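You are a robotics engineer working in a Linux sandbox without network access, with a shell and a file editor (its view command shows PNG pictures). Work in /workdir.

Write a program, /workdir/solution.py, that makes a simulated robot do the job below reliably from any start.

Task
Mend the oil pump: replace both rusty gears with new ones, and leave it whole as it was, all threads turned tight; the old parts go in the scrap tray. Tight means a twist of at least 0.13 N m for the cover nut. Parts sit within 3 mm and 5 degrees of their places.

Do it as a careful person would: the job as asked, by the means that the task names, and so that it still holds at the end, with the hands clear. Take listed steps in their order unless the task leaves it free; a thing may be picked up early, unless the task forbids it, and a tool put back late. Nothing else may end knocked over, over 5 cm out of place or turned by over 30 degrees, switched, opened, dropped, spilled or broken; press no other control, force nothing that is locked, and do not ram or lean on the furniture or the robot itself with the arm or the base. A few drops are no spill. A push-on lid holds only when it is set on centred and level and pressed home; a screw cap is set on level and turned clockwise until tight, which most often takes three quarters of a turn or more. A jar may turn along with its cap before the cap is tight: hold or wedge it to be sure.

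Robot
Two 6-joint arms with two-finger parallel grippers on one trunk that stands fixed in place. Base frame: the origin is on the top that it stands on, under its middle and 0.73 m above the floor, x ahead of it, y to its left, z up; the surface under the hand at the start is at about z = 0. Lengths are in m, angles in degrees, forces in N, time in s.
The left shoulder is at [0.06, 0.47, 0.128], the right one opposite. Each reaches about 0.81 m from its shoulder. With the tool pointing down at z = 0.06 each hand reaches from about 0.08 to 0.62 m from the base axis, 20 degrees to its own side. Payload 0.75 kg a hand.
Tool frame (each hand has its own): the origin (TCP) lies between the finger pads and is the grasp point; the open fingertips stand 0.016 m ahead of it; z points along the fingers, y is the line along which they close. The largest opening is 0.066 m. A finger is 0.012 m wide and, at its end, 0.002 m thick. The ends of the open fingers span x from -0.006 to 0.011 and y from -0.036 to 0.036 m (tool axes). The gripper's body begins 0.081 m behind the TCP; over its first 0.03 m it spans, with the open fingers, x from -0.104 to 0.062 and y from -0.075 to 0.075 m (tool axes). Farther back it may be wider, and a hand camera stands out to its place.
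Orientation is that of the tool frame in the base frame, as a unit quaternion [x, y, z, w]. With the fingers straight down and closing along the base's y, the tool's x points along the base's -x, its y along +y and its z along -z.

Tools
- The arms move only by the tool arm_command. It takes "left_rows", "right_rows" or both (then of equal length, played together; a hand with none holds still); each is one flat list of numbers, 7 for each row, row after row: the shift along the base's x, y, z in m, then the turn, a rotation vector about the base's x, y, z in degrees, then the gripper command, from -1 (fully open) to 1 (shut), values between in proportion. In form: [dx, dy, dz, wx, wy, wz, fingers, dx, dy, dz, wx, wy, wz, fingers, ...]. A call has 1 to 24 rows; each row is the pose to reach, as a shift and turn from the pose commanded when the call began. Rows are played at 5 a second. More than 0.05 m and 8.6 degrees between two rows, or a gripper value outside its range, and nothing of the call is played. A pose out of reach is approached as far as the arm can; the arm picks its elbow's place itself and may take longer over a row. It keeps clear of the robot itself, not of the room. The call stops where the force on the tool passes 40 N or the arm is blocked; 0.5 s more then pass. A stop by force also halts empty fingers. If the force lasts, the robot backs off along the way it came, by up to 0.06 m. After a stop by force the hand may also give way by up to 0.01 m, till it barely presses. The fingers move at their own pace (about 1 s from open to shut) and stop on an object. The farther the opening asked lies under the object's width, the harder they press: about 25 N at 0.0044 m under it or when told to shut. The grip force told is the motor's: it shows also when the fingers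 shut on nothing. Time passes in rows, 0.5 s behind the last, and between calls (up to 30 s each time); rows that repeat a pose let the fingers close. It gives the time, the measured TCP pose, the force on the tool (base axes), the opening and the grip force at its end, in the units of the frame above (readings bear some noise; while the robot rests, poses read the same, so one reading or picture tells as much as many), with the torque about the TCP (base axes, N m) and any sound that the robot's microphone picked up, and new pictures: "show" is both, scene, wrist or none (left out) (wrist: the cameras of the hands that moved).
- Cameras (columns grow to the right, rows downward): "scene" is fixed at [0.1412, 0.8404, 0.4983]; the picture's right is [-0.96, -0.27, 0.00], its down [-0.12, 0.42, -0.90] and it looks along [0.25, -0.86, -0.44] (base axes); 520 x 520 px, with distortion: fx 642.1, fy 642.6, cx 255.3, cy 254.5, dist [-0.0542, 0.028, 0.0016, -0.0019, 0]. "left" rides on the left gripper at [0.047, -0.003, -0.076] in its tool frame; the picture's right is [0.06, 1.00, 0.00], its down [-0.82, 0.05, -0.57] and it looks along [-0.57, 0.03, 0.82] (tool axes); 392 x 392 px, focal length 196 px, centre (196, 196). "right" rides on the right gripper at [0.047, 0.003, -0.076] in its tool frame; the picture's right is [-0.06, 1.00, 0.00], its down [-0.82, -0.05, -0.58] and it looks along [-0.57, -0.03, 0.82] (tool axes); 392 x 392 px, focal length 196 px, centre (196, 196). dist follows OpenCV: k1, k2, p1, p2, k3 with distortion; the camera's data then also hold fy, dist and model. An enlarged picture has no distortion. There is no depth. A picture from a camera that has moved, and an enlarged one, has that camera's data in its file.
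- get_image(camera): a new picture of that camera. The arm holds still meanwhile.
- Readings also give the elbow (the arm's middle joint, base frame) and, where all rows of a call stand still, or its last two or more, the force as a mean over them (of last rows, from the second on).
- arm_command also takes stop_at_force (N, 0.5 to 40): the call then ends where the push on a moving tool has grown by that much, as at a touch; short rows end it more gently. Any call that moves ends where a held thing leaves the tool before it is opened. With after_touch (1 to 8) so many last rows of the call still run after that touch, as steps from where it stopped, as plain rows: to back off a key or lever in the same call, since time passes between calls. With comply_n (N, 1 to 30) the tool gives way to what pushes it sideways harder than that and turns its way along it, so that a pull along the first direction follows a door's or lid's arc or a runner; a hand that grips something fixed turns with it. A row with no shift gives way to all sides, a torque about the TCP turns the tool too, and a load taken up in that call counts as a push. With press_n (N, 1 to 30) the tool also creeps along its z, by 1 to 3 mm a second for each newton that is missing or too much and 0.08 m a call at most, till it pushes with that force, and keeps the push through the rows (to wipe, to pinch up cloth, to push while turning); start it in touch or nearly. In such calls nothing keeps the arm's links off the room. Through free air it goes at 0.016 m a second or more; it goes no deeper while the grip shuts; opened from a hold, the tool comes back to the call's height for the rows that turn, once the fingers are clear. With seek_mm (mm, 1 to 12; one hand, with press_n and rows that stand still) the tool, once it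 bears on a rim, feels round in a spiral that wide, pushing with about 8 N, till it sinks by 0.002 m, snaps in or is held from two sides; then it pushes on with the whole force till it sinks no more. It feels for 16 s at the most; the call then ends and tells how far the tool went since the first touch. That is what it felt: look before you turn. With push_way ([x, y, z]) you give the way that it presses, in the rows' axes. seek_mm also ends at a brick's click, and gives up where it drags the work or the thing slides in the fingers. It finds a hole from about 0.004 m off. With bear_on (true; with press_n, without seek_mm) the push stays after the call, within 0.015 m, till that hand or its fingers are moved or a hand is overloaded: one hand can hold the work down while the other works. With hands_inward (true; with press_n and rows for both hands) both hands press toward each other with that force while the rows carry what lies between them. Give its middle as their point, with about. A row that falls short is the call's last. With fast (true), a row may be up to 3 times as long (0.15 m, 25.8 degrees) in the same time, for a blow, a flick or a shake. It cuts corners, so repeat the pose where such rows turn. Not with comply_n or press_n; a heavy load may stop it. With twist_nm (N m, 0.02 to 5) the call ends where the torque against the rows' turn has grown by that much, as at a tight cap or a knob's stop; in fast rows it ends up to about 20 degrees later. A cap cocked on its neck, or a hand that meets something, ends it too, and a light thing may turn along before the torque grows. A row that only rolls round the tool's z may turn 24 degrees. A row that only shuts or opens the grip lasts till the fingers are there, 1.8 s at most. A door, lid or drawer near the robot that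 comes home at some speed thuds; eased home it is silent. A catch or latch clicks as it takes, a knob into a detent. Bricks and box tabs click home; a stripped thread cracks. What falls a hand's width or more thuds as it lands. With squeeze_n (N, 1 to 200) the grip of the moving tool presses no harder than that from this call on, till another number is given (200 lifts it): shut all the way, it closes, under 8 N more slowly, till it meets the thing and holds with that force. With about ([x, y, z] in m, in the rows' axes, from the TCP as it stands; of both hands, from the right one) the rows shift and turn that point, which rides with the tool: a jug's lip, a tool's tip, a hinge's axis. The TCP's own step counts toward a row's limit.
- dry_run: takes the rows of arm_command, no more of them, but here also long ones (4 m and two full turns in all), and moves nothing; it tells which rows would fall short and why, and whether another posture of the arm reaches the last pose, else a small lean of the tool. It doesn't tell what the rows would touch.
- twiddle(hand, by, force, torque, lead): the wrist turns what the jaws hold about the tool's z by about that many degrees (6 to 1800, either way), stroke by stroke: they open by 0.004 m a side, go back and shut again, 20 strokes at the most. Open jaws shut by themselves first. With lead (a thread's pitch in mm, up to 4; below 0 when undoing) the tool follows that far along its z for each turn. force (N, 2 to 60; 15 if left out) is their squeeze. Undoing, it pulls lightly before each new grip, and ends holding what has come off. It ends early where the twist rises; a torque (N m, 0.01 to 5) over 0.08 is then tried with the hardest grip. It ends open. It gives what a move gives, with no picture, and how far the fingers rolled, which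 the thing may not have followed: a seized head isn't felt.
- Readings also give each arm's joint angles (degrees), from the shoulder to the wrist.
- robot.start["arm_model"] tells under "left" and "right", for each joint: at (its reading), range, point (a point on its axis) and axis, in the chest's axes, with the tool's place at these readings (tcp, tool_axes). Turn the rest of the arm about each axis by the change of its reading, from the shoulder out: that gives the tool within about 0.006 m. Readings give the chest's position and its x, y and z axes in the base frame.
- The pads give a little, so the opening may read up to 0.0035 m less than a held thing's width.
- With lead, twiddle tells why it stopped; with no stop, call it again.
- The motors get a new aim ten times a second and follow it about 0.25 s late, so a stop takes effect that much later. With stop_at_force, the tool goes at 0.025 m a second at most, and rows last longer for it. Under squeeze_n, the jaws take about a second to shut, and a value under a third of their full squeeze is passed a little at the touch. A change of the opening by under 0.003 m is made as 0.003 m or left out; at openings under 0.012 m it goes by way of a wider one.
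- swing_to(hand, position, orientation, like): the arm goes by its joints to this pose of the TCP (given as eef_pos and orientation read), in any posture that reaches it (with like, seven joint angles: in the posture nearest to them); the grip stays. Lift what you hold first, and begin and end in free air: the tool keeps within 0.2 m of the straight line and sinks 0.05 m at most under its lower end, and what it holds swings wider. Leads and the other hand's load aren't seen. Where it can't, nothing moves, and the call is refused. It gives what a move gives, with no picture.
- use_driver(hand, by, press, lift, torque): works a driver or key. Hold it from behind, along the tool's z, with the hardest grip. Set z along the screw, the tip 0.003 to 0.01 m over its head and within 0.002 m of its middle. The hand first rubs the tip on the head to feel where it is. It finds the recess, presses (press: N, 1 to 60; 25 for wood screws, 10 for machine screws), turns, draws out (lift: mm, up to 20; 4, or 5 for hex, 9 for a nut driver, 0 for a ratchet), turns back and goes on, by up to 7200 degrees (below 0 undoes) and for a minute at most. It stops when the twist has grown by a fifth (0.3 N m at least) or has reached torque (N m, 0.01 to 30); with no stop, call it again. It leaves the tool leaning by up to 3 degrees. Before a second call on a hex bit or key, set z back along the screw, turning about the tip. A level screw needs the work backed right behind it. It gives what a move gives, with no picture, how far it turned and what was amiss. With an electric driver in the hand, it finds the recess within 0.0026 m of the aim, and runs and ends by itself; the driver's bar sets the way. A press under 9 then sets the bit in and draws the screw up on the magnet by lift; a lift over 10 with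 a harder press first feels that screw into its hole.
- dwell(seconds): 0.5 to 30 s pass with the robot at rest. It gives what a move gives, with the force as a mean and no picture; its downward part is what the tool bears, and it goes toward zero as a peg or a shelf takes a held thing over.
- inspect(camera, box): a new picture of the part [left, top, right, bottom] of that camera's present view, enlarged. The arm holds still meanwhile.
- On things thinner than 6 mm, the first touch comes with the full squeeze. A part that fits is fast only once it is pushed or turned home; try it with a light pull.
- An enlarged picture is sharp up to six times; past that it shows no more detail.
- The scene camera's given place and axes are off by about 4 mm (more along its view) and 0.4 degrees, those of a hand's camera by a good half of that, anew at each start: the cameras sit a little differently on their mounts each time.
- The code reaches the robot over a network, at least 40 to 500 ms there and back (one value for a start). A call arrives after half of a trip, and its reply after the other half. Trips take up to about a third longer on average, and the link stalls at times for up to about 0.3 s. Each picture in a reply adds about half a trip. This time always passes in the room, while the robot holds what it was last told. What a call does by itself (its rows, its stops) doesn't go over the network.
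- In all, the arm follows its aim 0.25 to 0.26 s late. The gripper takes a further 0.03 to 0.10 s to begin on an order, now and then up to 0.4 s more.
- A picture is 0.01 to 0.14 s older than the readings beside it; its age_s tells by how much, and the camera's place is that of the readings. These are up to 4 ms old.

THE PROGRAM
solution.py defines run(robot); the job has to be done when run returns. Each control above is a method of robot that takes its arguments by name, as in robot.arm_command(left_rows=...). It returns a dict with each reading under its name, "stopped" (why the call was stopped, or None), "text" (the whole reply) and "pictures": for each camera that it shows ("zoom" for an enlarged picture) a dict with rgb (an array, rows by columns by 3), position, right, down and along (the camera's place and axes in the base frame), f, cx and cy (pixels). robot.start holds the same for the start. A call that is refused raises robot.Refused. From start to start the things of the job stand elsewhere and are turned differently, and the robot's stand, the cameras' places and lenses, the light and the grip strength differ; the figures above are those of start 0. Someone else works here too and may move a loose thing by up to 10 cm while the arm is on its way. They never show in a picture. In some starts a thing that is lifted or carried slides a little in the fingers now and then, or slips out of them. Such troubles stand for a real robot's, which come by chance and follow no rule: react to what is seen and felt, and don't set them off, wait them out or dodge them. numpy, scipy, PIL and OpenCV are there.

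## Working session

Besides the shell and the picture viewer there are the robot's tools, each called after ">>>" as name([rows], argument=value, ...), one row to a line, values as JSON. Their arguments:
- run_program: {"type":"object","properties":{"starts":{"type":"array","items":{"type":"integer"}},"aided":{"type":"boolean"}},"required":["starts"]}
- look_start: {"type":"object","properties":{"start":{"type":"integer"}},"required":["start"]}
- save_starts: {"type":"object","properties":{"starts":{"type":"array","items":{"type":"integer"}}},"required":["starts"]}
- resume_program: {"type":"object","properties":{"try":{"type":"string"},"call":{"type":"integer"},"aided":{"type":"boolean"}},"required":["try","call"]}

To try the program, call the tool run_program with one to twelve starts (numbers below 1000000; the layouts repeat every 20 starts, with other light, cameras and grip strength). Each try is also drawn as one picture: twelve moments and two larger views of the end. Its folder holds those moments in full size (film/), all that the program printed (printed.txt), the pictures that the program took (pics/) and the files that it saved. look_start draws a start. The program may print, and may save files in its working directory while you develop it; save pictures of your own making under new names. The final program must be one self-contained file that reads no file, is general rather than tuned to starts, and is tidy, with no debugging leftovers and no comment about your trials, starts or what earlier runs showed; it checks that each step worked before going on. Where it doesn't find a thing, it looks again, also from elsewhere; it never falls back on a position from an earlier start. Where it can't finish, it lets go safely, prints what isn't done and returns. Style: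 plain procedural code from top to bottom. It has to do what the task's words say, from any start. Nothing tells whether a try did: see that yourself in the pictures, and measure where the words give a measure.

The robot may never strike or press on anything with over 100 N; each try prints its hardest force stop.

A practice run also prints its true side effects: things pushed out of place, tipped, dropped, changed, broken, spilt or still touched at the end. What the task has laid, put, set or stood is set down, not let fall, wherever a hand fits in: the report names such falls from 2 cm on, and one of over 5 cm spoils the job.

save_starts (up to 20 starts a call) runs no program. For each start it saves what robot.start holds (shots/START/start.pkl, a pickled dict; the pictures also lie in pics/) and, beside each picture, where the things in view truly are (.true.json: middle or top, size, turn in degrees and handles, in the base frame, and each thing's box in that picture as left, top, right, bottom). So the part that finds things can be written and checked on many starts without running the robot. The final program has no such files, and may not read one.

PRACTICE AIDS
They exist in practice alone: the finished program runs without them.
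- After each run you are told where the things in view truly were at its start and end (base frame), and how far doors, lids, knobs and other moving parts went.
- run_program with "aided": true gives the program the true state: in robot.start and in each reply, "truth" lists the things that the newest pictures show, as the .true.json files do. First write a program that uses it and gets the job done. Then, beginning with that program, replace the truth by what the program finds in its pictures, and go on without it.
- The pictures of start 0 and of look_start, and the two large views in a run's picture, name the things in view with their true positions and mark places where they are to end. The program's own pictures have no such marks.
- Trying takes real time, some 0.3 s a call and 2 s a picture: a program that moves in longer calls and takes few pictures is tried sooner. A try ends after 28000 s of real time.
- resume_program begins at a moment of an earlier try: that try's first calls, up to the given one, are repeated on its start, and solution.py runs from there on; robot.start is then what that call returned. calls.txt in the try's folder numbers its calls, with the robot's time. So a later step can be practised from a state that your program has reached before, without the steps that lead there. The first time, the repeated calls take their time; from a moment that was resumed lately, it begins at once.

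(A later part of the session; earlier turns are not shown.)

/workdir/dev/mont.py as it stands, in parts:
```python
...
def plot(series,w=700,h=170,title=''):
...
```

```bash
cd /workdir; mkdir -p src
cat > src/10_base.py <<'EOF'
"""Mend the oil pump: take it apart, scrap the rusty gears, fit new ones and close it tight.

All work is done in the pump's own frame: origin on the table under its middle, x along
it, z up. The hand cameras fit edge models of the parts, and each fit of the pump also
corrects what the arm believes about its own pose. Lengths are in m, angles in degrees.
"""
from types import SimpleNamespace

import cv2
import numpy as np
from numpy.linalg import inv, norm
from scipy.spatial import ConvexHull
from scipy.spatial.transform import Rotation

RAD = np.pi / 180

# Measures of the parts.
BODY_TOP = 0.052
COVER_HEIGHT = 0.014
COVER_TOP = BODY_TOP + COVER_HEIGHT
STUD_X = 0.049
STUD_TOP = 0.081
BORE_X = 0.0153
GEAR_SEAT = 0.012
GEAR_FACE = 0.040
GEAR_HEIGHT = 0.054
NUT_HEIGHT = 0.0115
TRAY_FLOOR = 0.004

# Measures of the robot.
OPEN = 0.066
TIP = 0.0163
FRICTION = np.array([0.13, 0.68, 0.5, 0.15, 0.23, 0.2])
TURNING_JOINTS = [0, 1, 3, 4, 5, 6]


class Stuck(Exception):
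    """The job cannot be carried on."""


# ---------------------------------------------------------------- poses

def frame(shift=(0, 0, 0), turn=(0, 0, 0)):
    """Pose matrix from a shift and a rotation vector."""
    pose = np.eye(4)
    pose[:3, :3] = cv2.Rodrigues(np.asarray(turn, float) * RAD)[0]
    pose[:3, 3] = shift
    return pose


def flat(x, y, z=0.0, yaw=0.0):
    return frame((x, y, z), (0, 0, yaw))


def from_axes(origin, axes):
    pose = frame(origin)
    pose[:3, :3] = Rotation.from_matrix(np.transpose(axes)).as_matrix()
    return pose


def apply(pose, points):
    return np.asarray(points, float) @ pose[:3, :3].T + pose[:3, 3]


def turn_of(pose):
    return Rotation.from_matrix(pose[:3, :3]).as_rotvec(degrees=True)


def twist_of(pose):
    return np.r_[pose[:3, 3], turn_of(pose)]


def gap(goal, pose):
    """Shift and turn, in the outer frame's axes, that take pose to goal."""
    return np.r_[goal[:3, 3] - pose[:3, 3], turn_of(goal[:3, :3] @ pose[:3, :3].T)]


def nudged(pose, shift, turn=(0, 0, 0)):
    """The pose shifted, and turned about its own origin, in the outer frame's axes."""
    moved = frame(turn=turn) @ pose
    moved[:3, 3] = pose[:3, 3] + shift
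    return moved


def raised(pose, height):
    return nudged(pose, (0, 0, height))


def yaw_of(pose):
    return np.arctan2(pose[1, 0] - pose[0, 1], pose[0, 0] + pose[1, 1]) / RAD


def tilt_of(pose):
    return np.arccos(np.clip(pose[2, 2], -1, 1)) / RAD


def wrapped(angle, period=360):
    return (angle + period / 2) % period - period / 2


def hand_down(point, heading, lean=0.0):
    """Tool pose with its camera looking toward heading, the fingers leaning that way."""
    return flat(*point, heading) @ frame(turn=(0, 180 - lean, 0))


def spread(shift, turn):
    """Covariance of a pose from its standard deviations."""
    return np.diag(np.r_[np.broadcast_to(shift, 3), np.broadcast_to(turn, 3)] ** 2)

EOF
cat > src/20_shapes.py <<'EOF'

# ---------------------------------------------------------------- shapes
# An edge sample is a row: point (3), tangent (3), kind. A solid is a stack of half spaces.

PLAIN, BLUE = 0, 1


def line(start, end, count, kind=PLAIN):
    start, end = np.array(start, float), np.array(end, float)
    steps = (np.arange(count)[:, None] + 0.5) / count
    tangent = (end - start) / norm(end - start)
    return np.c_[start + (end - start) * steps, np.tile([*tangent, kind], (count, 1))]


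def circle(x, y, z, radius, count, kind=PLAIN):
    angle = (np.arange(count) + 0.5) * 2 * np.pi / count
    cos, sin, ones = np.cos(angle), np.sin(angle), np.ones(count)
    return np.c_[x + radius * cos, y + radius * sin, z * ones, -sin, cos, 0 * ones, kind * ones]


def outline(corners, z, pitch, kind=PLAIN):
    return np.vstack([line([*a, z], [*b, z], max(1, round(norm(b - a) / pitch)), kind)
                      for a, b in zip(corners, np.roll(corners, -1, 0))])


def ngon(x, y, radius, count=12, first=0.0):
    angle = (first + np.arange(count) * 360 / count) * RAD
    return np.c_[x + radius * np.cos(angle), y + radius * np.sin(angle)]


def rectangle(half_x, half_y):
    return np.array([[1, 1], [-1, 1], [-1, -1], [1, -1]]) * [half_x, half_y]


def rounded(half_x, half_y, radius, facets):
    angle = (90 * np.arange(4)[:, None] + np.linspace(0, 90, facets + 1)) * RAD
    arcs = radius * np.stack([np.cos(angle), np.sin(angle)], -1)
    return (rectangle(half_x - radius, half_y - radius)[:, None] + arcs).reshape(-1, 2)


def prism(corners, low, high):
    sides = np.roll(corners, -1, 0) - corners
    normals = np.c_[sides[:, 1], -sides[:, 0]] / norm(sides, axis=1)[:, None]
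    walls = np.c_[normals, np.zeros(len(normals)), -(normals * corners).sum(1)]
    return np.vstack([walls, [0, 0, 1, -high], [0, 0, -1, low]])


def hull(points):
    return np.unique(ConvexHull(points).equations.round(6), axis=0)


def placed(solids, pose):
    back = inv(pose)
    return [solid @ back for solid in solids]


def moved_edges(edges, pose):
    return np.c_[apply(pose, edges[:, :3]), edges[:, 3:6] @ pose[:3, :3].T, edges[:, 6]]


def faces(edges, eye):
    """Which samples of an anticlockwise outline lie on walls that face the eye."""
    return (np.c_[edges[:, 4], -edges[:, 3]] * (eye[:2] - edges[:, :2])).sum(1) > 0


def flanks(x, y, low, high, radius, eye, count):
    """The two lines that bound an upright cylinder as seen from the eye."""
    toward = eye[:2] - (x, y)
    side = np.arccos(min(1, radius / norm(toward)))
    angles = np.arctan2(toward[1], toward[0]) + np.array([side, -side])
    feet = np.c_[x + radius * np.cos(angles), y + radius * np.sin(angles)]
    return np.vstack([line([*foot, low], [*foot, high], count) for foot in feet])


def hidden(points, eye, solids):
    """Which points have a solid between them and the eye."""
    result = np.zeros(len(points), bool)
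    for solid in solids:
        near = points @ solid[:, :3].T + solid[:, 3] + 0.0004
        far = solid[:, :3] @ eye + solid[:, 3] + 0.0004
        crossing = near / (near - far + 1e-12)
        enter = np.where((near > 0) & (far <= 0), crossing, 0).max(1)
        leave = np.where((near <= 0) & (far > 0), crossing, 1).min(1)
        result |= (leave > enter) & ~((near > 0) & (far > 0)).any(1)
    return result


def room(points, solids):
    """How far, at least, each point is from the nearest solid."""
    return np.min([(points @ solid[:, :3].T + solid[:, 3]).max(-1) for solid in solids], axis=0)

EOF
cat > src/40_fit.py <<'EOF'

# ---------------------------------------------------------------- fitting models to pictures

def view_of(picture):
    return SimpleNamespace(
        image=cv2.GaussianBlur(picture["rgb"].astype(np.float32), (0, 0), 0.6),
        told=from_axes(picture["position"], [picture["right"], picture["down"], picture["along"]]),
        focal=picture["f"], centre=np.array([picture["cx"], picture["cy"]]) - 0.5)


def project(view, points):
    return points[..., :2] / np.maximum(points[..., 2:], 1e-3) * view.focal + view.centre


def sample(image, pixels):
    pixels = pixels.astype(np.float32)
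    return cv2.remap(image, pixels[..., 0], pixels[..., 1], cv2.INTER_LINEAR,
                     borderMode=cv2.BORDER_REPLICATE)


def in_picture(view, pixels):
    return ((pixels > 2) & (pixels < len(view.image) - 3)).all(-1)


def blueness(image):
    return (image[..., 2] - image[..., 0]) / (image[..., 2] + image[..., 0] + 20)


def edge_pixels(view, edges, pose):
    """Pixels and unit normals of edge samples; pose is that of their frame in the camera's."""
    points = apply(pose, edges[:, :3])
    pixels = project(view, points)
    along = project(view, points + 1e-4 * edges[:, 3:6] @ pose[:3, :3].T) - pixels
    along /= norm(along, axis=1)[:, None] + 1e-12
    return pixels, np.c_[along[:, 1], -along[:, 0]]


def edges_nearby(view, edges, pose, reach):
    """For each sample its normal, and the place and weight of picture edges along it."""
    pixels, normals = edge_pixels(view, edges, pose)
    steps = np.arange(-reach - 1, reach + 1.01, 0.5)
    grid = pixels[:, None] + steps[None, :, None] * normals[:, None]
    sideways = (normals[:, ::-1] * [-1, 1])[:, None]
    profile = sum(sample(view.image, grid + k * sideways) for k in (-1.5, -0.5, 0.5, 1.5)) / 4
    change = profile[:, 2:] - profile[:, :-2]
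    light = change.mean(2)
    colour = norm(change - light[..., None], axis=2)
    plain = np.hypot(light, 1.5 * colour) / (profile[:, 1:-1].mean(2) + 25)
    blue = blueness(profile)
    strength = np.where(edges[:, 6:] == BLUE, 2 * np.abs(blue[:, 2:] - blue[:, :-2]), plain)
    before, here, after = strength[:, :-2], strength[:, 1:-1], strength[:, 2:]
    peaks = np.where((here > before) & (here >= after) & (here > 0.02), here, 0)
    places = steps[2:-2] + 0.25 * (before - after) / np.minimum(before - 2 * here + after, -1e-9)
    best = np.argsort(-peaks, axis=1)[:, :5]
    places = np.take_along_axis(np.where(peaks > 0, places, 0), best, 1)
    peaks = np.take_along_axis(peaks, best, 1)
    weights = peaks ** 2 / (peaks ** 2 + 0.06 ** 2) * np.sqrt(peaks / (peaks[:, :1] + 1e-9))
    return normals, (normals * pixels).sum(1)[:, None] + places, weights


def visible(view, model, pose, solids):
    """The model's edge samples that the picture can show; solids are in the camera's frame."""
    edges = model(inv(pose)[:3, 3])
    points = apply(pose, edges[:, :3])
    shown = in_picture(view, project(view, points)) & (points[:, 2] > 0.02)
    return edges[shown & ~hidden(points, np.zeros(3), solids)]


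def fit_model(view, model, expected, doubt, solids=(), start=None, widths=(3, 2, 1.4, 1, 0.7)):
    """Pose of a model in the camera's frame, from its edges and an expected pose.

    Gives the pose, its covariance about the model's own axes and the share of edges found.
    """
    pose = expected if start is None else start
    trust = inv(doubt)
    for width in widths:
        edges = visible(view, model, pose, solids)
        if len(edges) < 12:
            return expected, doubt, 0.0
        normals, places, weights = edges_nearby(view, edges, pose, int(3 * width + 1))
        for _ in range(3):
            points = apply(pose, edges[:, :3])
            misses = places - (normals * project(view, points)).sum(1)[:, None]
            votes = weights * np.exp(-0.5 * (misses / width) ** 2)
            total = votes.sum(1)
            miss = (votes * misses).sum(1) / (total + 1e-12)
            found = total / (total + 0.15)
            slope = np.c_[normals, -(normals * points[:, :2]).sum(1) / points[:, 2]]
            slope = slope * view.focal / points[:, 2:] @ pose[:3, :3]
            slope = np.c_[slope, np.cross(edges[:, :3], slope) * RAD]
            weighted = slope.T * found / max(1.0, 0.5 * width ** 2)
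            covariance = inv(weighted @ slope + trust)
            step = covariance @ (weighted @ miss - trust @ twist_of(inv(expected) @ pose))
            pose = pose @ frame(step[:3], step[3:])
    return pose, covariance, found.mean()


def edge_tensor(view, blur):
    """Squared gradients (xx, xy, yy) of light and colour, fit for scoring edge directions."""
    image = np.log(cv2.GaussianBlur(view.image, (0, 0), blur) + 25)
    light = image.mean(2, keepdims=True)
    image = np.dstack([light, 1.5 * (image - light)])
    dx, dy = (cv2.Sobel(image, cv2.CV_32F, *order) * blur / 8 for order in ((1, 0), (0, 1)))
    tensor = np.dstack([(dx * dx).sum(2), (dx * dy).sum(2), (dy * dy).sum(2)])
    return tensor / (tensor[..., :1] + tensor[..., 2:] + 0.025 ** 2)


def best_match(view, model, poses, shifts, solids=(), blur=1.3):
    """The pose, among poses each moved by shifts (camera axes), that lies best on the edges."""
    tensor = edge_tensor(view, blur)
    best, best_score = poses[0], -np.inf
    for pose in poses:
        edges = visible(view, model, pose, solids)
        if len(edges) < 12:
            continue
        _, normals = edge_pixels(view, edges, pose)
        pixels = project(view, apply(pose, edges[:, :3])[None] + shifts[:, None])
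        x, y = normals.T
        across = np.c_[x * x - 0.5 * y * y, 3 * x * y, y * y - 0.5 * x * x]
        scores = ((sample(tensor, pixels) * across).sum(2) * in_picture(view, pixels)).mean(1)
        if scores.max() > best_score:
            best, best_score = nudged(pose, shifts[scores.argmax()]), scores.max()
    return best, best_score


def lattice(spans, step):
    """Points of a grid about the origin that reaches spans along x, y and z."""
    axes = [np.arange(-int(span / step), int(span / step) + 1) * step for span in spans]
    return np.stack(np.meshgrid(*axes), -1).reshape(-1, 3)

EOF
cat > src/50_arm.py <<'EOF'

# ---------------------------------------------------------------- the arms
# What an arm believes is a vector of errors: its base (6), its joints' zeros (6), the
# bending of its shoulder (1), and what is left over at the place where it now is (6).

LEFT_OVER = spread(0.001, 0.2)
FIRST_DOUBT = np.diag(np.r_[0.012, 0.012, 0.003, 0.5, 0.5, 3.0,
                            1.0, 1.0, 1.5, 2.5, 2.5, 2.5, 1.0, np.sqrt(np.diag(LEFT_OVER))] ** 2)


def make_arm(robot, name):
    model = robot.start["arm_model"][name]
    chest = np.array(robot.start["chest position"])
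    axes = np.array(model["axis"])[TURNING_JOINTS]
    arm = SimpleNamespace(
        robot=robot, name=name, base=np.eye(4),
        zero=np.array(model["at"])[TURNING_JOINTS], limits=np.array(model["range"])[TURNING_JOINTS],
        pivots=np.array(model["point"])[TURNING_JOINTS] + chest,
        axes=axes / norm(axes, axis=1)[:, None],
        home=from_axes(model["tcp"] + chest, model["tool_axes"]),
        errors=np.zeros(19), doubt=FIRST_DOUBT.copy(), slack=np.zeros(6),
        width=robot.start[name + "_grip_width"], grip=-1.0, load=None)
    arm.joints = arm.zero.copy()
    arm.told_mount = inv(arm.home) @ view_of(robot.start["pictures"][name]).told
    arm.mount = arm.told_mount
    return arm


def chain(arm, joints):
    """Tool pose, and a point and the direction of each joint's axis, in the base frame."""
    pose, pivots, axes = np.eye(4), [], []
    for pivot, axis, angle in zip(arm.pivots, arm.axes, joints - arm.zero):
        pivots.append(pose[:3, :3] @ pivot + pose[:3, 3])
        axes.append(pose[:3, :3] @ axis)
        link = frame(turn=axis * angle)
        link[:3, 3] = pivot - link[:3, :3] @ pivot
        pose = pose @ link
    return pose @ arm.home, np.array(pivots), np.array(axes)


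def joints_at(arm, goal, guess):
    """Joint angles near guess that give a pose in the base frame, or None."""
    joints = np.array(guess, float)
    for _ in range(25):
        pose, pivots, axes = chain(arm, joints)
        slopes = np.vstack([np.cross(axes, pose[:3, 3] - pivots).T * RAD, axes.T])
        step = np.linalg.lstsq(slopes, gap(goal, pose), rcond=1e-8)[0]
        joints += step * min(1, 25 / (np.abs(step).max() + 1e-12))
        if np.abs(step).max() < 0.01:
            return joints
    return None


def overhang(arm, joints):
    """How far elbow and wrist stand out from the shoulder, as weighed by gravity."""
    pivots = chain(arm, joints)[1]
    out = np.cross(pivots[2:5] - pivots[1], (0, 0, -1)) @ chain(arm, joints)[2][1]
    return 0.3 * out[0] + out[2]


def bent(arm, joints):
    """What the links' angles differ from the motors' angles by."""
    return arm.errors[6:12] + np.eye(6)[1] * (2 + arm.errors[12]) * (overhang(arm, joints) - 0.45)


def footing(arm):
    return frame(arm.errors[:3], arm.errors[3:6]) @ arm.base


def tool_pose(arm, joints=None):
    """Where the tool truly is, in the pump's frame."""
    joints = arm.joints if joints is None else joints
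    pose = footing(arm) @ chain(arm, joints + bent(arm, joints))[0]
    return nudged(pose, arm.errors[13:16], arm.errors[16:])


def readings_for(arm, goal, guess=None):
    """The joint readings at which the tool truly has a pose, or None."""
    goal = inv(footing(arm)) @ nudged(goal, -arm.errors[13:16], -arm.errors[16:])
    if guess is None:
        out = goal[:2, 3] - arm.pivots[0, :2]
        bearing = np.arctan2(out[1], out[0]) / RAD
        heading = np.arctan2(goal[1, 1], goal[0, 1]) / RAD - 90
        way = arm.axes[0, 2]
        guess = [way * bearing, 10, 90, 0, 80, way * wrapped(bearing - heading)]
    links = joints_at(arm, goal, guess)
    return None if links is None else links - bent(arm, links)


def take_reading(arm, pose, guess):
    """Follow the arm to a pose that its motors tell, forgetting what held only at the old place."""
    joints = joints_at(arm, pose, guess)
    joints = np.array(guess) if joints is None else joints
    change = gap(pose, chain(arm, arm.joints)[0])
    keep = np.exp(-norm(change[:3]) / 0.15 - norm(change[3:]) / 200)
    arm.errors[13:] *= keep
    arm.doubt[13:] *= keep
    arm.doubt[:, 13:] *= keep
    arm.doubt[13:, 13:] += LEFT_OVER * (1 - keep ** 2 + 0.02)
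    arm.joints = joints


def act(arm, control, **arguments):
    """Call a control of the robot and take in the arm's readings."""
    reply = getattr(arm.robot, control)(**arguments)
    pose = frame(reply[arm.name + "_eef_pos"])
    pose[:3, :3] = Rotation.from_quat(reply[arm.name + "_orientation"]).as_matrix()
    take_reading(arm, pose, np.array(reply[arm.name + "_joint angles"])[TURNING_JOINTS])
    arm.width = reply[arm.name + "_grip_width"]
    return reply


def error_slopes(arm):
    """How the hand moves, as a twist about the pump's origin, with each of the arm's errors."""
    _, pivots, axes = chain(arm, arm.joints + bent(arm, arm.joints))
    pivots, axes = apply(footing(arm), pivots), axes @ footing(arm)[:3, :3].T
    by_joint = np.vstack([np.cross(pivots, axes).T * RAD, axes.T])
    by_place = np.eye(6)
    by_place[:3, 3:] = np.cross(tool_pose(arm)[:3, 3], np.eye(3)).T * RAD
    return np.c_[np.eye(6), by_joint, by_joint[:, 1] * (overhang(arm, arm.joints) - 0.45), by_place]


def correct_belief(arm, seen, covariance):
    """Take in a tool pose that a fit gave, with the arm's own belief as its expectation."""
    slopes = error_slopes(arm)
    before = slopes @ arm.doubt @ slopes.T
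    gain = arm.doubt @ slopes.T @ inv(before)
    for _ in range(3):
        arm.errors += gain @ twist_of(seen @ inv(tool_pose(arm)))
    arm.doubt -= gain @ (before - covariance) @ gain.T


def sag(arm, joints):
    """How far beyond the joints the command has to lie to hold them against gravity."""
    return np.array([0, -2.0 * overhang(arm, joints), -0.45, 0, 0, 0])


def play(arm, path, **options):
    """Lead the joints along a path, with the command ahead of them by their friction."""
    origin = chain(arm, arm.joints + sag(arm, arm.joints) + arm.slack)[0]
    first, anchor, slack, rows = arm.joints, arm.joints.copy(), arm.slack.copy(), []
    for joints in path:
        going = np.abs(joints - anchor) > 0.04
        slack[going] = (np.sign(joints - anchor) * FRICTION)[going]
        anchor[going] = joints[going]
        rows += [*gap(chain(arm, joints + sag(arm, joints) + slack)[0], origin), arm.grip]
    reply = act(arm, "arm_command", **{arm.name + "_rows": [float(v) for v in rows]}, **options)
    behind = path[-1] - arm.joints
    sliding = (arm.joints - first) * np.sign(slack) > 0.25
    arm.slack = np.where(sliding & (np.abs(slack) == FRICTION), slack,
                         np.clip(slack + behind, -FRICTION, FRICTION))
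    if reply["stopped"]:
        arm.slack = np.zeros(6)
    return reply


def move(arm, goal, speed=0.15, **options):
    """Take the tool along a straight line to a pose, starting and ending gently."""
    start, here = arm.joints, tool_pose(arm)
    end = readings_for(arm, goal)
    if end is None:
        raise Stuck(f"the {arm.name} arm cannot reach a place where it is needed")
    turn = max(norm(gap(goal, here)[3:]), abs(end[5] - start[5] - end[0] + start[0]))
    count = int(np.ceil(max(norm(goal[:3, 3] - here[:3, 3]) / (0.2 * speed), turn / 6.5) * 1.2)) + 1
    pace = np.minimum(np.minimum(np.arange(count) + 1, count - np.arange(count) - 0.5), 2.5)
    path = []
    for share in np.cumsum(pace) / pace.sum():
        between = start + share * (end - start)
        pose = tool_pose(arm, between)
        pose[:3, 3] = here[:3, 3] + share * (goal[:3, 3] - here[:3, 3])
        joints = readings_for(arm, pose, between)
        path.append(between if joints is None else joints)
    for part in np.array_split(path, int(np.ceil(count / 24))):
        reply = play(arm, part, **options)
        if reply["stopped"]:
            break
    return reply


def settle(arm, goal, within=0.0004, height=0.001, tries=4):
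    """Correct the tool's pose until it is close to the goal."""
    for _ in range(tries):
        miss = gap(goal, tool_pose(arm))
        if norm(miss[:2]) < within and abs(miss[2]) < height and norm(miss[3:]) < 0.6:
            return True
        move(arm, goal, speed=0.05)
    return False


def set_fingers(arm, width, **options):
    arm.grip = float(np.clip(1 - 2 * width / OPEN, -1, 1))
    return act(arm, "arm_command", **{arm.name + "_rows": [0.0] * 6 + [arm.grip]}, **options)

EOF
cat > src/30_models.py <<'EOF'

# ---------------------------------------------------------------- models of the things

BODY = rounded(0.0631, 0.0271, 0.020, 5)
PLATE = rectangle(0.0923, 0.0481)
BOLTS = rectangle(0.0823, 0.0382)
FINGER_LINES = np.array([[[7.31, 0.01, 16.43], [-1.63, -0.09, 16.2]],
                         [[-1.93, -0.11, 15.91], [-24.03, 6.07, -44.46]],
                         [[7.57, 2.36, 16.2], [15.9, 20.21, -25.0]],
                         [[1.32, 1.89, -1.8], [-10.47, 5.07, -34.51]]]) / 1000
FINGER_CORNERS = np.array([[8.5, -1, 17], [-3, -1, 17], [8.5, 3, 17], [-3, 3, 17],
                           [-31, 6, -60], [-31, 45, -60], [24, 45, -60], [24, 6, -60]]) / 1000


def finger_edges(width):
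    edges = np.vstack([line(a + 0.12 * (b - a), b - 0.08 * (b - a), count)
                       for (a, b), count in zip(FINGER_LINES, (6, 30, 24, 12))])
    edges[:, 1] += width / 2
    return np.vstack([edges, edges * [1, -1, 1, 1, -1, 1, 1]])


def finger_solids(width):
    return [hull((FINGER_CORNERS + [0, width / 2, 0]) * [1, side, 1]) for side in (1, -1)]


PUMP_SOLIDS = [prism(BODY, 0, BODY_TOP)] + [prism(ngon(x, 0, 0.005), 0, STUD_TOP) for x in (STUD_X, -STUD_X)] + [prism(ngon(*b, 0.005), 0, 0.012) for b in BOLTS]
COVER_SOLIDS = [prism(BODY, 0, COVER_HEIGHT)]
NUT_SOLIDS = [prism(ngon(0, 0, 0.0098, 6, 30), 0, NUT_HEIGHT)]


def pump_edges(eye):
    foot, rim = outline(PLATE, 0.0004, 0.0045, BLUE), outline(PLATE, 0.0052, 0.0045, BLUE)
    wall = outline(BODY, 0.0056, 0.004, BLUE)
    edges = np.vstack([foot[faces(foot, eye)], rim[~faces(rim, eye)], wall[faces(wall, eye)],
                       outline(BODY, BODY_TOP+.0005, 0.0035),
                       *[circle(*bolt, 0.0075, 0.00726, 16, BLUE) for bolt in BOLTS],
                       *[circle(x, 0, STUD_TOP, 0.0039, 16) for x in (STUD_X, -STUD_X)]])
    return edges[~hidden(edges[:, :3], eye, PUMP_SOLIDS)]

def closed_edges(eye):
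    top=np.vstack([outline(BODY, COVER_TOP, 0.0035)]+[circle(x, 0, COVER_TOP, 0.00614, 16) for x in (BORE_X, -BORE_X)])
    edges=np.vstack([pump_edges(eye),top])
    return edges[~hidden(edges[:, :3], eye, placed(COVER_SOLIDS,flat(0,0,BODY_TOP)))]

EOF
cat > src/60_look.py <<'EOF'

# ---------------------------------------------------------------- looking

def look(arm, box=(48, 0, 344, 296)):
    """An enlarged picture of the hand camera, with the camera's believed pose."""
    view = view_of(arm.robot.inspect(camera=arm.name, box=[int(v) for v in box])["pictures"]["zoom"])
    take_reading(arm, view.told @ inv(arm.told_mount), arm.joints)
    view.pose = tool_pose(arm) @ arm.mount
    view.fingers = placed(finger_solids(arm.width), inv(arm.mount))
    return view


def calibrate_mount(arm, view):
    """Find how the camera sits on the hand from where it sees the fingers."""
    edges = finger_edges(arm.width)
    expected = inv(arm.told_mount)
    start, _ = best_match(view, lambda eye: edges, [expected], lattice([0.008] * 3, 0.0008))
    pose, _, found = fit_model(view, lambda eye: edges, expected, spread(0.01, 0.02), start=start,
                               widths=(2, 1.4, 1, 0.7))
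    if found > 0.6:
        arm.mount = inv(pose)
    return found


def sight_pump(arm, view, model, solids=()):
    """Fit the pump in a picture and correct the arm's belief by it."""
    slopes = error_slopes(arm)
    doubt = slopes @ arm.doubt @ slopes.T
    expected = inv(view.pose)
    solids = view.fingers + placed(solids, expected)
    start = None
    if doubt[0, 0] + doubt[1, 1] > 0.003 ** 2:
        poses = [expected @ flat(0, 0, z, yaw) for z in (-0.01, 0, 0.01) for yaw in (-5, -2.5, 0, 2.5, 5)]
        start, _ = best_match(view, model, poses, lattice([0.03, 0.03, 0], 0.002) @ expected[:3, :3].T, solids, 2.5)
    pose, covariance, found = fit_model(view, model, expected, doubt, solids, start, (4, 3, 2, 1.4, 1, 0.7))
    if found > 0.55:
        correct_belief(arm, inv(pose) @ inv(arm.mount), covariance)
        view.pose = tool_pose(arm) @ arm.mount
    return found

EOF
cat > dev/dbg.py <<'EOF'

# ================= development only
import pickle as _pk
np.set_printoptions(precision=2, suppress=True, linewidth=200)
LOG=[]; _TXT=[]
def note(*a):
    _TXT.append(' '.join(str(x) for x in a))
def mm(t): return (np.asarray(t)*([1000]*3+[1]*3)[:len(t)]).round(2)
class Spy:
    def __init__(s,robot): s.r=robot; s.start=robot.start; s.Refused=robot.Refused; s.n=0; s.t=0; LOG.append(('start',{},robot.start))
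    def __getattr__(s,name):
        def f(**kw):
            r=getattr(s.r,name)(**kw); LOG.append((name,kw,r)); s.t=r.get('time_s',s.t)
            if r.get('stopped'): note('#',len(LOG)-1,'STOPPED',r['stopped'])
            for l in r['text'].split('\n'):
                if ':' in l and (l.split(':')[0] in r) and ('_' in l.split(':')[0] or l.startswith(('chest','left joints','right joints'))): continue
                if name!='inspect' and l.strip(): note('#',len(LOG)-1,name,l)
            return r
        return f
def dump():
    _pk.dump(LOG,open('log.pkl','wb')); open('notes.txt','w').write('\n'.join(_TXT)+'\n')
def things(r,name): return [t for t in r['truth'] if t['name']==name]
def run(robot):
    import traceback
    try: experiment(Spy(robot))
    except Exception: note(traceback.format_exc()); print(traceback.format_exc()[-600:])
    dump()
EOF
cat > dev/e4.py <<'EOF'
def setup(robot):
    st=robot.start
    cv=things(st,'pump cover')[0]; P=flat(*cv['centre'][:2],0,cv['yaw'])
    arms={h:make_arm(robot,h) for h in('left','right')}
    for h,a in arms.items():
        a.base=inv(P); note(h,'mount',calibrate_mount(a,view_of(st['pictures'][h])),mm(a.mount[:3,3]-a.told_mount[:3,3]))
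    return arms,P
def heading_for(arm,p):
    o=np.array(p[:2])-apply(footing(arm),arm.pivots[0])[:2]; return np.arctan2(o[1],o[0])/RAD
def experiment(robot):
    arms,P=setup(robot); L,R=arms['left'],arms['right']
    move(L,hand_down((-.35,0,.22),45))
    a=R
    def sp():
        v=look(a); T=tool_pose(a); f=sight_pump(a,v,closed_edges); note('#',len(LOG)-1,'pump',round(f,2),mm(gap(tool_pose(a),T))); return v
    def mv(G,**k):
        move(a,G,**k); note('#',len(LOG)-1,'t',robot.t,'miss',mm(gap(G,tool_pose(a))),'dq',readings_for(a,G)-a.joints,'s',a.slack/FRICTION)
    mv(hand_down((.12,-.02,.2),170)); sp()
    mv(hand_down((.049,0,.13),150)); sp()
    g=[t for t in things(robot.start,'bright gear')][0]; gp=apply(inv(P),g['centre'])
    for lean,z in((0,.085),(30,.075)):
        mv(hand_down((gp[0],gp[1],.14),heading_for(a,gp),lean))
        G=hand_down((gp[0],gp[1],z),heading_for(a,gp),lean); mv(G); 
        uv=project(look(a,(0,0,392,392)),apply(inv(tool_pose(a)@a.mount),gp)); look(a,(*(uv-55),*(uv+55)))
    mv(hand_down((gp[0],gp[1],.14),heading_for(a,gp)))
    mv(hand_down((.049,0,.13),180)); sp()
    G=hand_down((.049,0,.103),180)
    for i in range(3): mv(G,speed=.05)
    sp(); set_fingers(a,.03)
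    for i in range(2): mv(G,speed=.05)
    G=hand_down((.049,0,.0855),180)
    for i in range(3): mv(G,speed=.05)
    sp()
    for i in range(2): mv(G,speed=.05)
    for k in range(8):
        r=act(a,'twiddle',hand='right',by=-360,lead=-1.5,force=25); note('t',robot.t,mm(gap(G,tool_pose(a))),a.width,a.joints)
        r=robot.inspect(camera='right',box=[130,100,262,232]); note([(t['centre'],t['yaw']) for t in things(r,'cover nut')])
        if a.width<.02: break
    robot.inspect(camera='scene',box=[190,280,320,410])
EOF
cat > dev/mk.sh <<'EOF'
#!/bin/bash
cd /workdir; cat src/*.py dev/dbg.py "$@" > solution.py; python3 -c "import ast;ast.parse(open('solution.py').read())"; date
EOF
chmod +x dev/mk.sh; dev/mk.sh dev/e4.py; python3 - <<'EOF'
import pickle,time,numpy as np
exec(open('/workdir/solution.py').read())
class R: pass
r=R(); r.start=pickle.load(open('/workdir/runs/003_start3/log.pkl','rb'))[0][2]
t=time.time(); arms,P=setup(r); print(_TXT,time.time()-t)
for a in arms.values():
    print(a.joints, readings_for(a,tool_pose(a)), overhang(a,a.joints), sag(a,a.joints))
    print(readings_for(a,hand_down((0,0,.1),0 if a.name=='left' else 180)))
EOF
```

```text
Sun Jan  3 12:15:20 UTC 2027
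['left mount 0.8230045854535769 [1.46 1.48 0.33]', 'right mount 0.8576011002103461 [-1.27 -1.09  0.89]'] 0.3435652256011963
[ 52.53  19.65  60.22  -0.1  101.13  52.07] [ 52.53  19.65  60.22  -0.1  101.13  52.07] 0.4994416150397721 [ 0.   -1.   -0.45  0.    0.    0.  ]
[ 67.05  43.03  47.67  -0.02  88.99 -30.99]
[ 50.02   6.18  72.96   0.06 101.78  49.77] [ 50.02   6.18  72.96   0.06 101.78  49.77] 0.4135968718672017 [ 0.   -0.83 -0.45  0.    0.    0.  ]
[ 63.75  27.42  75.21  -0.02  77.23 -18.29]
```

>>> run_program(starts=[3], aided=true)

```text
start 3: the program ran to its end; ended at 90 s after 32 calls; force stops 0; side effects: w pump nut is still touched; picture: runs/006_start3/film.png
truly, at the start (base frame, m): bright gear middle [0.226, -0.163, 0.027], turned -169.0 degrees; bright gear middle [0.173, -0.262, 0.027], turned -69.0 degrees; pump cover middle [0.274, -0.036, 0.059], turned -98.0 degrees; cover nut middle [0.281, 0.013, 0.072], turned -98.0 degrees; cover nut middle [0.267, -0.084, 0.072], turned -98.0 degrees; rusty gear middle [0.276, -0.02, 0.039], turned -98.0 degrees; rusty gear middle [0.272, -0.051, 0.039], turned -80.0 degrees; w scrap top [0.331, 0.229, 0.004], turned -98.0 degrees; scrap tray middle [0.331, 0.229, 0.018], turned -98.0 degrees; leaflet middle [0.511, -0.043, 0.133], turned -89.0 degrees; gear board middle [0.259, -0.286, 0.01], turned -98.0 degrees
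truly, at the end (base frame, m): bright gear middle [0.226, -0.163, 0.027], turned -169.0 degrees; bright gear middle [0.173, -0.262, 0.027], turned -69.0 degrees; pump cover middle [0.274, -0.036, 0.059], turned -98.0 degrees; cover nut middle [0.281, 0.013, 0.072], turned -98.0 degrees; cover nut middle [0.267, -0.084, 0.072], turned 12.0 degrees; rusty gear middle [0.276, -0.02, 0.039], turned -98.0 degrees; rusty gear middle [0.272, -0.051, 0.039], turned -80.0 degrees; w scrap top [0.331, 0.229, 0.004], turned -98.0 degrees; gear board middle [0.259, -0.286, 0.01], turned -98.0 degrees; scrap tray middle [0.331, 0.229, 0.018], turned -98.0 degrees; leaflet middle [0.511, -0.043, 0.133], turned -89.0 degrees
```

```bash
cd /workdir; ls runs; cut -c1-260 $(ls -d runs/* | tail -1)/notes.txt
```

```text
002_start3
003_start3
004_start14
004_start15
005_start0
005_start15
005_start18
005_start4
006_start3
left mount 0.8230045854535769 [1.46 1.48 0.33]
right mount 0.8576011002103461 [-1.27 -1.09  0.89]
# 2 t 6.8 miss [-0.03 -1.15  1.4  -0.2   0.37 -0.02] dq [-0.01 -0.27  0.07  0.32 -0.07 -0.01] s [ 1. -1.  1. -1. -1. -1.]
# 3 pump 0.8 [ 5.26  3.68  0.62 -0.33 -1.79  3.35]
# 4 t 9.6 miss [ 1.37  1.58 -1.26 -0.1  -0.48  0.08] dq [-0.23  0.22 -0.09 -0.06  0.35 -0.29] s [ 1.  1. -1.  1. -1.  1.]
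# 5 pump 0.77 [ 0.31  3.08  0.51  0.14  0.15 -0.1 ]
# 6 t 11.9 miss [0.71 0.31 1.16 0.14 0.21 0.28] dq [-0.05 -0.31  0.15 -0.07 -0.08 -0.31] s [ 0.69 -1.    1.    0.65 -1.   -1.  ]
# 7 t 13.3 miss [-0.65  0.97  0.79  0.06 -0.02 -0.28] dq [-0.08  0.09 -0.28 -0.07  0.19  0.24] s [ 0.12  1.    1.   -1.   -1.   -1.  ]
# 10 t 15.8 miss [ 0.61 -0.38 -0.83  0.03  0.26  0.33] dq [-0.13 -0.17  0.43  0.46 -0.5  -0.74] s [-0.89 -1.    1.   -1.   -1.    1.  ]
# 11 t 17.3 miss [-1.12  1.14  1.09  0.23  0.36 -0.32] dq [ 0.03 -0.02 -0.07 -0.68 -0.32  0.89] s [-0.73  1.    1.    1.   -1.   -1.  ]
# 14 t 19.7 miss [ 2.16 -0.78 -1.43 -0.47 -0.84  0.11] dq [-0.09  0.26 -0.03  0.17  0.72 -0.26] s [ 0.31  1.   -1.   -1.    1.    1.  ]
# 15 t 21.4 miss [-0.83 -0.53 -1.08 -0.02 -0.08  0.11] dq [ 0.11  0.21 -0.1  -0.01 -0.03  0.  ] s [-0.17  1.   -1.    0.94  1.   -1.  ]
# 16 pump 0.79 [-0.04  0.17  0.21  0.01  0.05  0.07]
# 17 t 23.3 miss [ 1.24  1.27  1.15  0.05  0.13 -0.3 ] dq [-0.21 -0.29  0.22 -0.   -0.06  0.09] s [ 1.    1.    1.    0.92 -1.    1.  ]
# 18 t 24.4 miss [-0.1  -0.49  1.64  0.3   0.06  0.26] dq [ 0.19 -0.2  -0.01 -0.28  0.07  0.01] s [-1.   -1.    0.97 -0.94 -0.7   1.  ]
# 19 t 25.4 miss [-1.5   1.41  0.59  0.36  0.47  0.02] dq [-0.02 -0.05 -0.05 -0.19 -0.46  0.02] s [ 0.81 -1.    0.87 -1.    1.    1.  ]
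# 20 pump 0.78 [ 0.1   0.02 -0.05 -0.02  0.04  0.02]
# 22 t 28.2 miss [ 3.11 -0.47 -1.61 -0.3  -0.82  0.01] dq [-0.08  0.08  0.19  0.01  0.59 -0.09] s [ 0.2   1.   -1.   -0.97 -1.    0.57]
# 23 t 29.2 miss [-2.79  0.51  2.13 -0.02  0.49 -0.24] dq [-0.03  0.09 -0.57  0.2   0.02  0.15] s [-1.    1.    1.    0.34  1.   -0.23]
# 24 t 30.5 miss [ 1.25 -0.83 -1.67 -0.09  0.09  0.  ] dq [-0.   -0.18  0.63  0.12 -0.5  -0.05] s [-1.   1.   1.   1.  -1.   0.8]
# 25 t 31.6 miss [ 0.04  0.63  1.41  0.16  0.02 -0.  ] dq [-0.01 -0.11 -0.12 -0.16  0.15  0.05] s [-1.   -1.    1.    1.   -1.   -0.75]
# 26 t 32.6 miss [ 0.29 -1.17 -1.18 -0.33  0.   -0.16] dq [-0.01  0.03  0.2   0.33 -0.12  0.03] s [-1.   -0.95 -1.   -1.    1.    1.  ]
# 27 pump 0.79 [ 0.56 -0.18 -0.05  0.    0.01  0.01]
# 28 t 33.9 miss [ 2.42  1.51 -1.36  0.02 -0.64  0.23] dq [-0.19  0.15  0.05 -0.25  0.4  -0.34] s [-0.45  1.   -0.92  1.   -1.    1.  ]
# 29 t 35.0 miss [-3.18  1.24  1.6   0.31  0.5  -0.42] dq [ 0.04  0.14 -0.54 -0.13 -0.17  0.51] s [-0.68  1.    1.   -1.    1.   -1.  ]
# 30 STOPPED the arm has no room for the strokes
# 30 twiddle fingers rolled: -193.0
# 30 twiddle strokes: 6
# 30 twiddle stopped: the arm has no room for the strokes
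t 89.6 [  -0.15    0.4     0.5     2.11   -0.34 -141.81] 0.0162 [  62.24   20.35   89.99    0.58   69.56 -158.4 ]
[([0.281, 0.013, 0.072], -98.0), ([0.267, -0.084, 0.072], 12.0)]
```

```bash
cd /workdir
cat > dev/setup.py <<'EOF'
def setup(robot):
    st=robot.start
    cv=things(st,'pump cover')[0]; P=flat(*cv['centre'][:2],0,cv['yaw'])
    arms={h:make_arm(robot,h) for h in('left','right')}
    for h,a in arms.items():
        a.base=inv(P); note(h,'mount',calibrate_mount(a,view_of(st['pictures'][h])),mm(a.mount[:3,3]-a.told_mount[:3,3]))
    return arms,P
EOF
cat > dev/e5.py <<'EOF'
def experiment(robot):
    arms,P=setup(robot); L,R=arms['left'],arms['right']
    move(L,hand_down((-.35,0,.22),45))
    a=R; move(a,hand_down((.049,0,.14),150))
    c0=a.joints+sag(a,a.joints)+a.slack; c=np.zeros(6); rec=[]
    sg=np.array([1,1,-1,1,1,1])
    def go(path,tagname):
        nonlocal c
        o=chain(a,c0+c)[0]; rows=[]
        for p in path: rows+=[*gap(chain(a,c0+p)[0],o),-1]
        r=act(a,'arm_command',right_rows=[float(x) for x in rows]); c=np.array(path[-1])
        rec.append((tagname,np.array(path),a.joints-c0,np.array(r['right_joint angles'])[TURNING_JOINTS]-c0,r['right_contact_force'],r['right_moment']))
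    u=FRICTION*sg*np.array([1.5,1,1,1.5,1.3,1.3])
    for d,n in((1,16),(-1,26),(1,26)):
        for i in range(n): go([c+d*u*.15],'stair')
    for n in (1,3,6):
        for amp in (1.5,2,2.5,3,4):
            for d in(-1,1):
                go([c+d*u*amp*(i+1)/n for i in range(n)],f'rev{n}')
                go([c],'hold')
    for k in range(6):
        t=c+0.1*u
        go([t-4*u*f for f in(.3,.7,1,1,.75,.5,.25,.1,0)],'again')
    for k in range(6):
        t=c+0.1*u
        go([t+u*f for f in(2,2,-1.7,-1.7,1.4,1.4,-1.2,-1.2,1,1,-.8,-.8,.6,.6,0)],'dither')
    _pk.dump(rec,open('rec.pkl','wb'))
EOF
dev/mk.sh dev/setup.py dev/e5.py
```

```text
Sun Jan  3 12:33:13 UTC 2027
```

>>> run_program(starts=[3,8], aided=true)

```text
start 3: the program ran to its end; ended at 166 s after 142 calls; force stops 0; side effects: none; picture: runs/007_start3/film.png
truly, at the start (base frame, m): bright gear middle [0.226, -0.163, 0.027], turned -169.0 degrees; bright gear middle [0.173, -0.262, 0.027], turned -69.0 degrees; pump cover middle [0.274, -0.036, 0.059], turned -98.0 degrees; cover nut middle [0.281, 0.013, 0.072], turned -98.0 degrees; cover nut middle [0.267, -0.084, 0.072], turned -98.0 degrees; rusty gear middle [0.276, -0.02, 0.039], turned -98.0 degrees; rusty gear middle [0.272, -0.051, 0.039], turned -80.0 degrees; w scrap top [0.331, 0.229, 0.004], turned -98.0 degrees; scrap tray middle [0.331, 0.229, 0.018], turned -98.0 degrees; leaflet middle [0.511, -0.043, 0.133], turned -89.0 degrees; gear board middle [0.259, -0.286, 0.01], turned -98.0 degrees
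truly, at the end (base frame, m): bright gear middle [0.226, -0.163, 0.027], turned -169.0 degrees; bright gear middle [0.173, -0.262, 0.027], turned -69.0 degrees; pump cover middle [0.274, -0.036, 0.059], turned -98.0 degrees; cover nut middle [0.281, 0.013, 0.072], turned -98.0 degrees; cover nut middle [0.267, -0.084, 0.072], turned -98.0 degrees; rusty gear middle [0.276, -0.02, 0.039], turned -98.0 degrees; rusty gear middle [0.272, -0.051, 0.039], turned -80.0 degrees; w scrap top [0.331, 0.229, 0.004], turned -98.0 degrees; scrap tray middle [0.331, 0.229, 0.018], turned -98.0 degrees; gear board middle [0.259, -0.286, 0.01], turned -98.0 degrees; leaflet middle [0.511, -0.043, 0.133], turned -89.0 degrees

start 8: the program ran to its end; ended at 161 s after 142 calls; force stops 0; side effects: none; picture: runs/007_start8/film.png
truly, at the start (base frame, m): bright gear middle [0.23, -0.162, 0.027], turned 143.0 degrees; bright gear middle [0.034, -0.145, 0.027], turned 112.0 degrees; pump cover middle [0.162, -0.04, 0.059], turned -79.0 degrees; cover nut middle [0.153, 0.008, 0.072], turned -79.0 degrees; cover nut middle [0.172, -0.088, 0.072], turned -79.0 degrees; rusty gear middle [0.159, -0.025, 0.039], turned -79.0 degrees; w scrap top [0.129, 0.229, 0.004], turned -79.0 degrees; leaflet middle [0.413, -0.042, 0.133], turned -92.0 degrees; gear board middle [0.231, -0.281, 0.01], turned -79.0 degrees; scrap tray middle [0.129, 0.229, 0.018], turned -79.0 degrees
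truly, at the end (base frame, m): bright gear middle [0.23, -0.162, 0.027], turned 143.0 degrees; bright gear middle [0.034, -0.145, 0.027], turned 112.0 degrees; pump cover middle [0.162, -0.04, 0.059], turned -79.0 degrees; cover nut middle [0.153, 0.008, 0.072], turned -79.0 degrees; cover nut middle [0.172, -0.088, 0.072], turned -79.0 degrees; rusty gear middle [0.159, -0.025, 0.039], turned -79.0 degrees; rusty gear middle [0.165, -0.055, 0.039], turned -61.0 degrees; w scrap top [0.129, 0.229, 0.004], turned -79.0 degrees; scrap tray middle [0.129, 0.229, 0.018], turned -79.0 degrees; leaflet middle [0.413, -0.042, 0.133], turned -92.0 degrees; gear board middle [0.231, -0.281, 0.01], turned -79.0 degrees
```

```bash
cd /workdir/dev; cat > k5.py <<'EOF'
import pickle,numpy as np,cv2,glob,sys
from mont import *
rec=pickle.load(open(sys.argv[1],'rb'))
c=np.array([r[1][-1] for r in rec]);q=np.array([r[2] for r in rec]);q2=np.array([r[3] for r in rec]);t=np.arange(len(c))
q=(q+q2+(q-q2).mean(0))/2; q+=(c-q)[16:68].mean(0)
cv2.imwrite('/workdir/tmp/a.png',np.vstack([plot([(t,c[:,j],1),(t,q[:,j],1),(t,c[:,j]-q[:,j],1)],1500,230) for j in range(6)]))
EOF
python3 k5.py ../runs/007_start3/rec.pkl
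```

```text
(no output)
```

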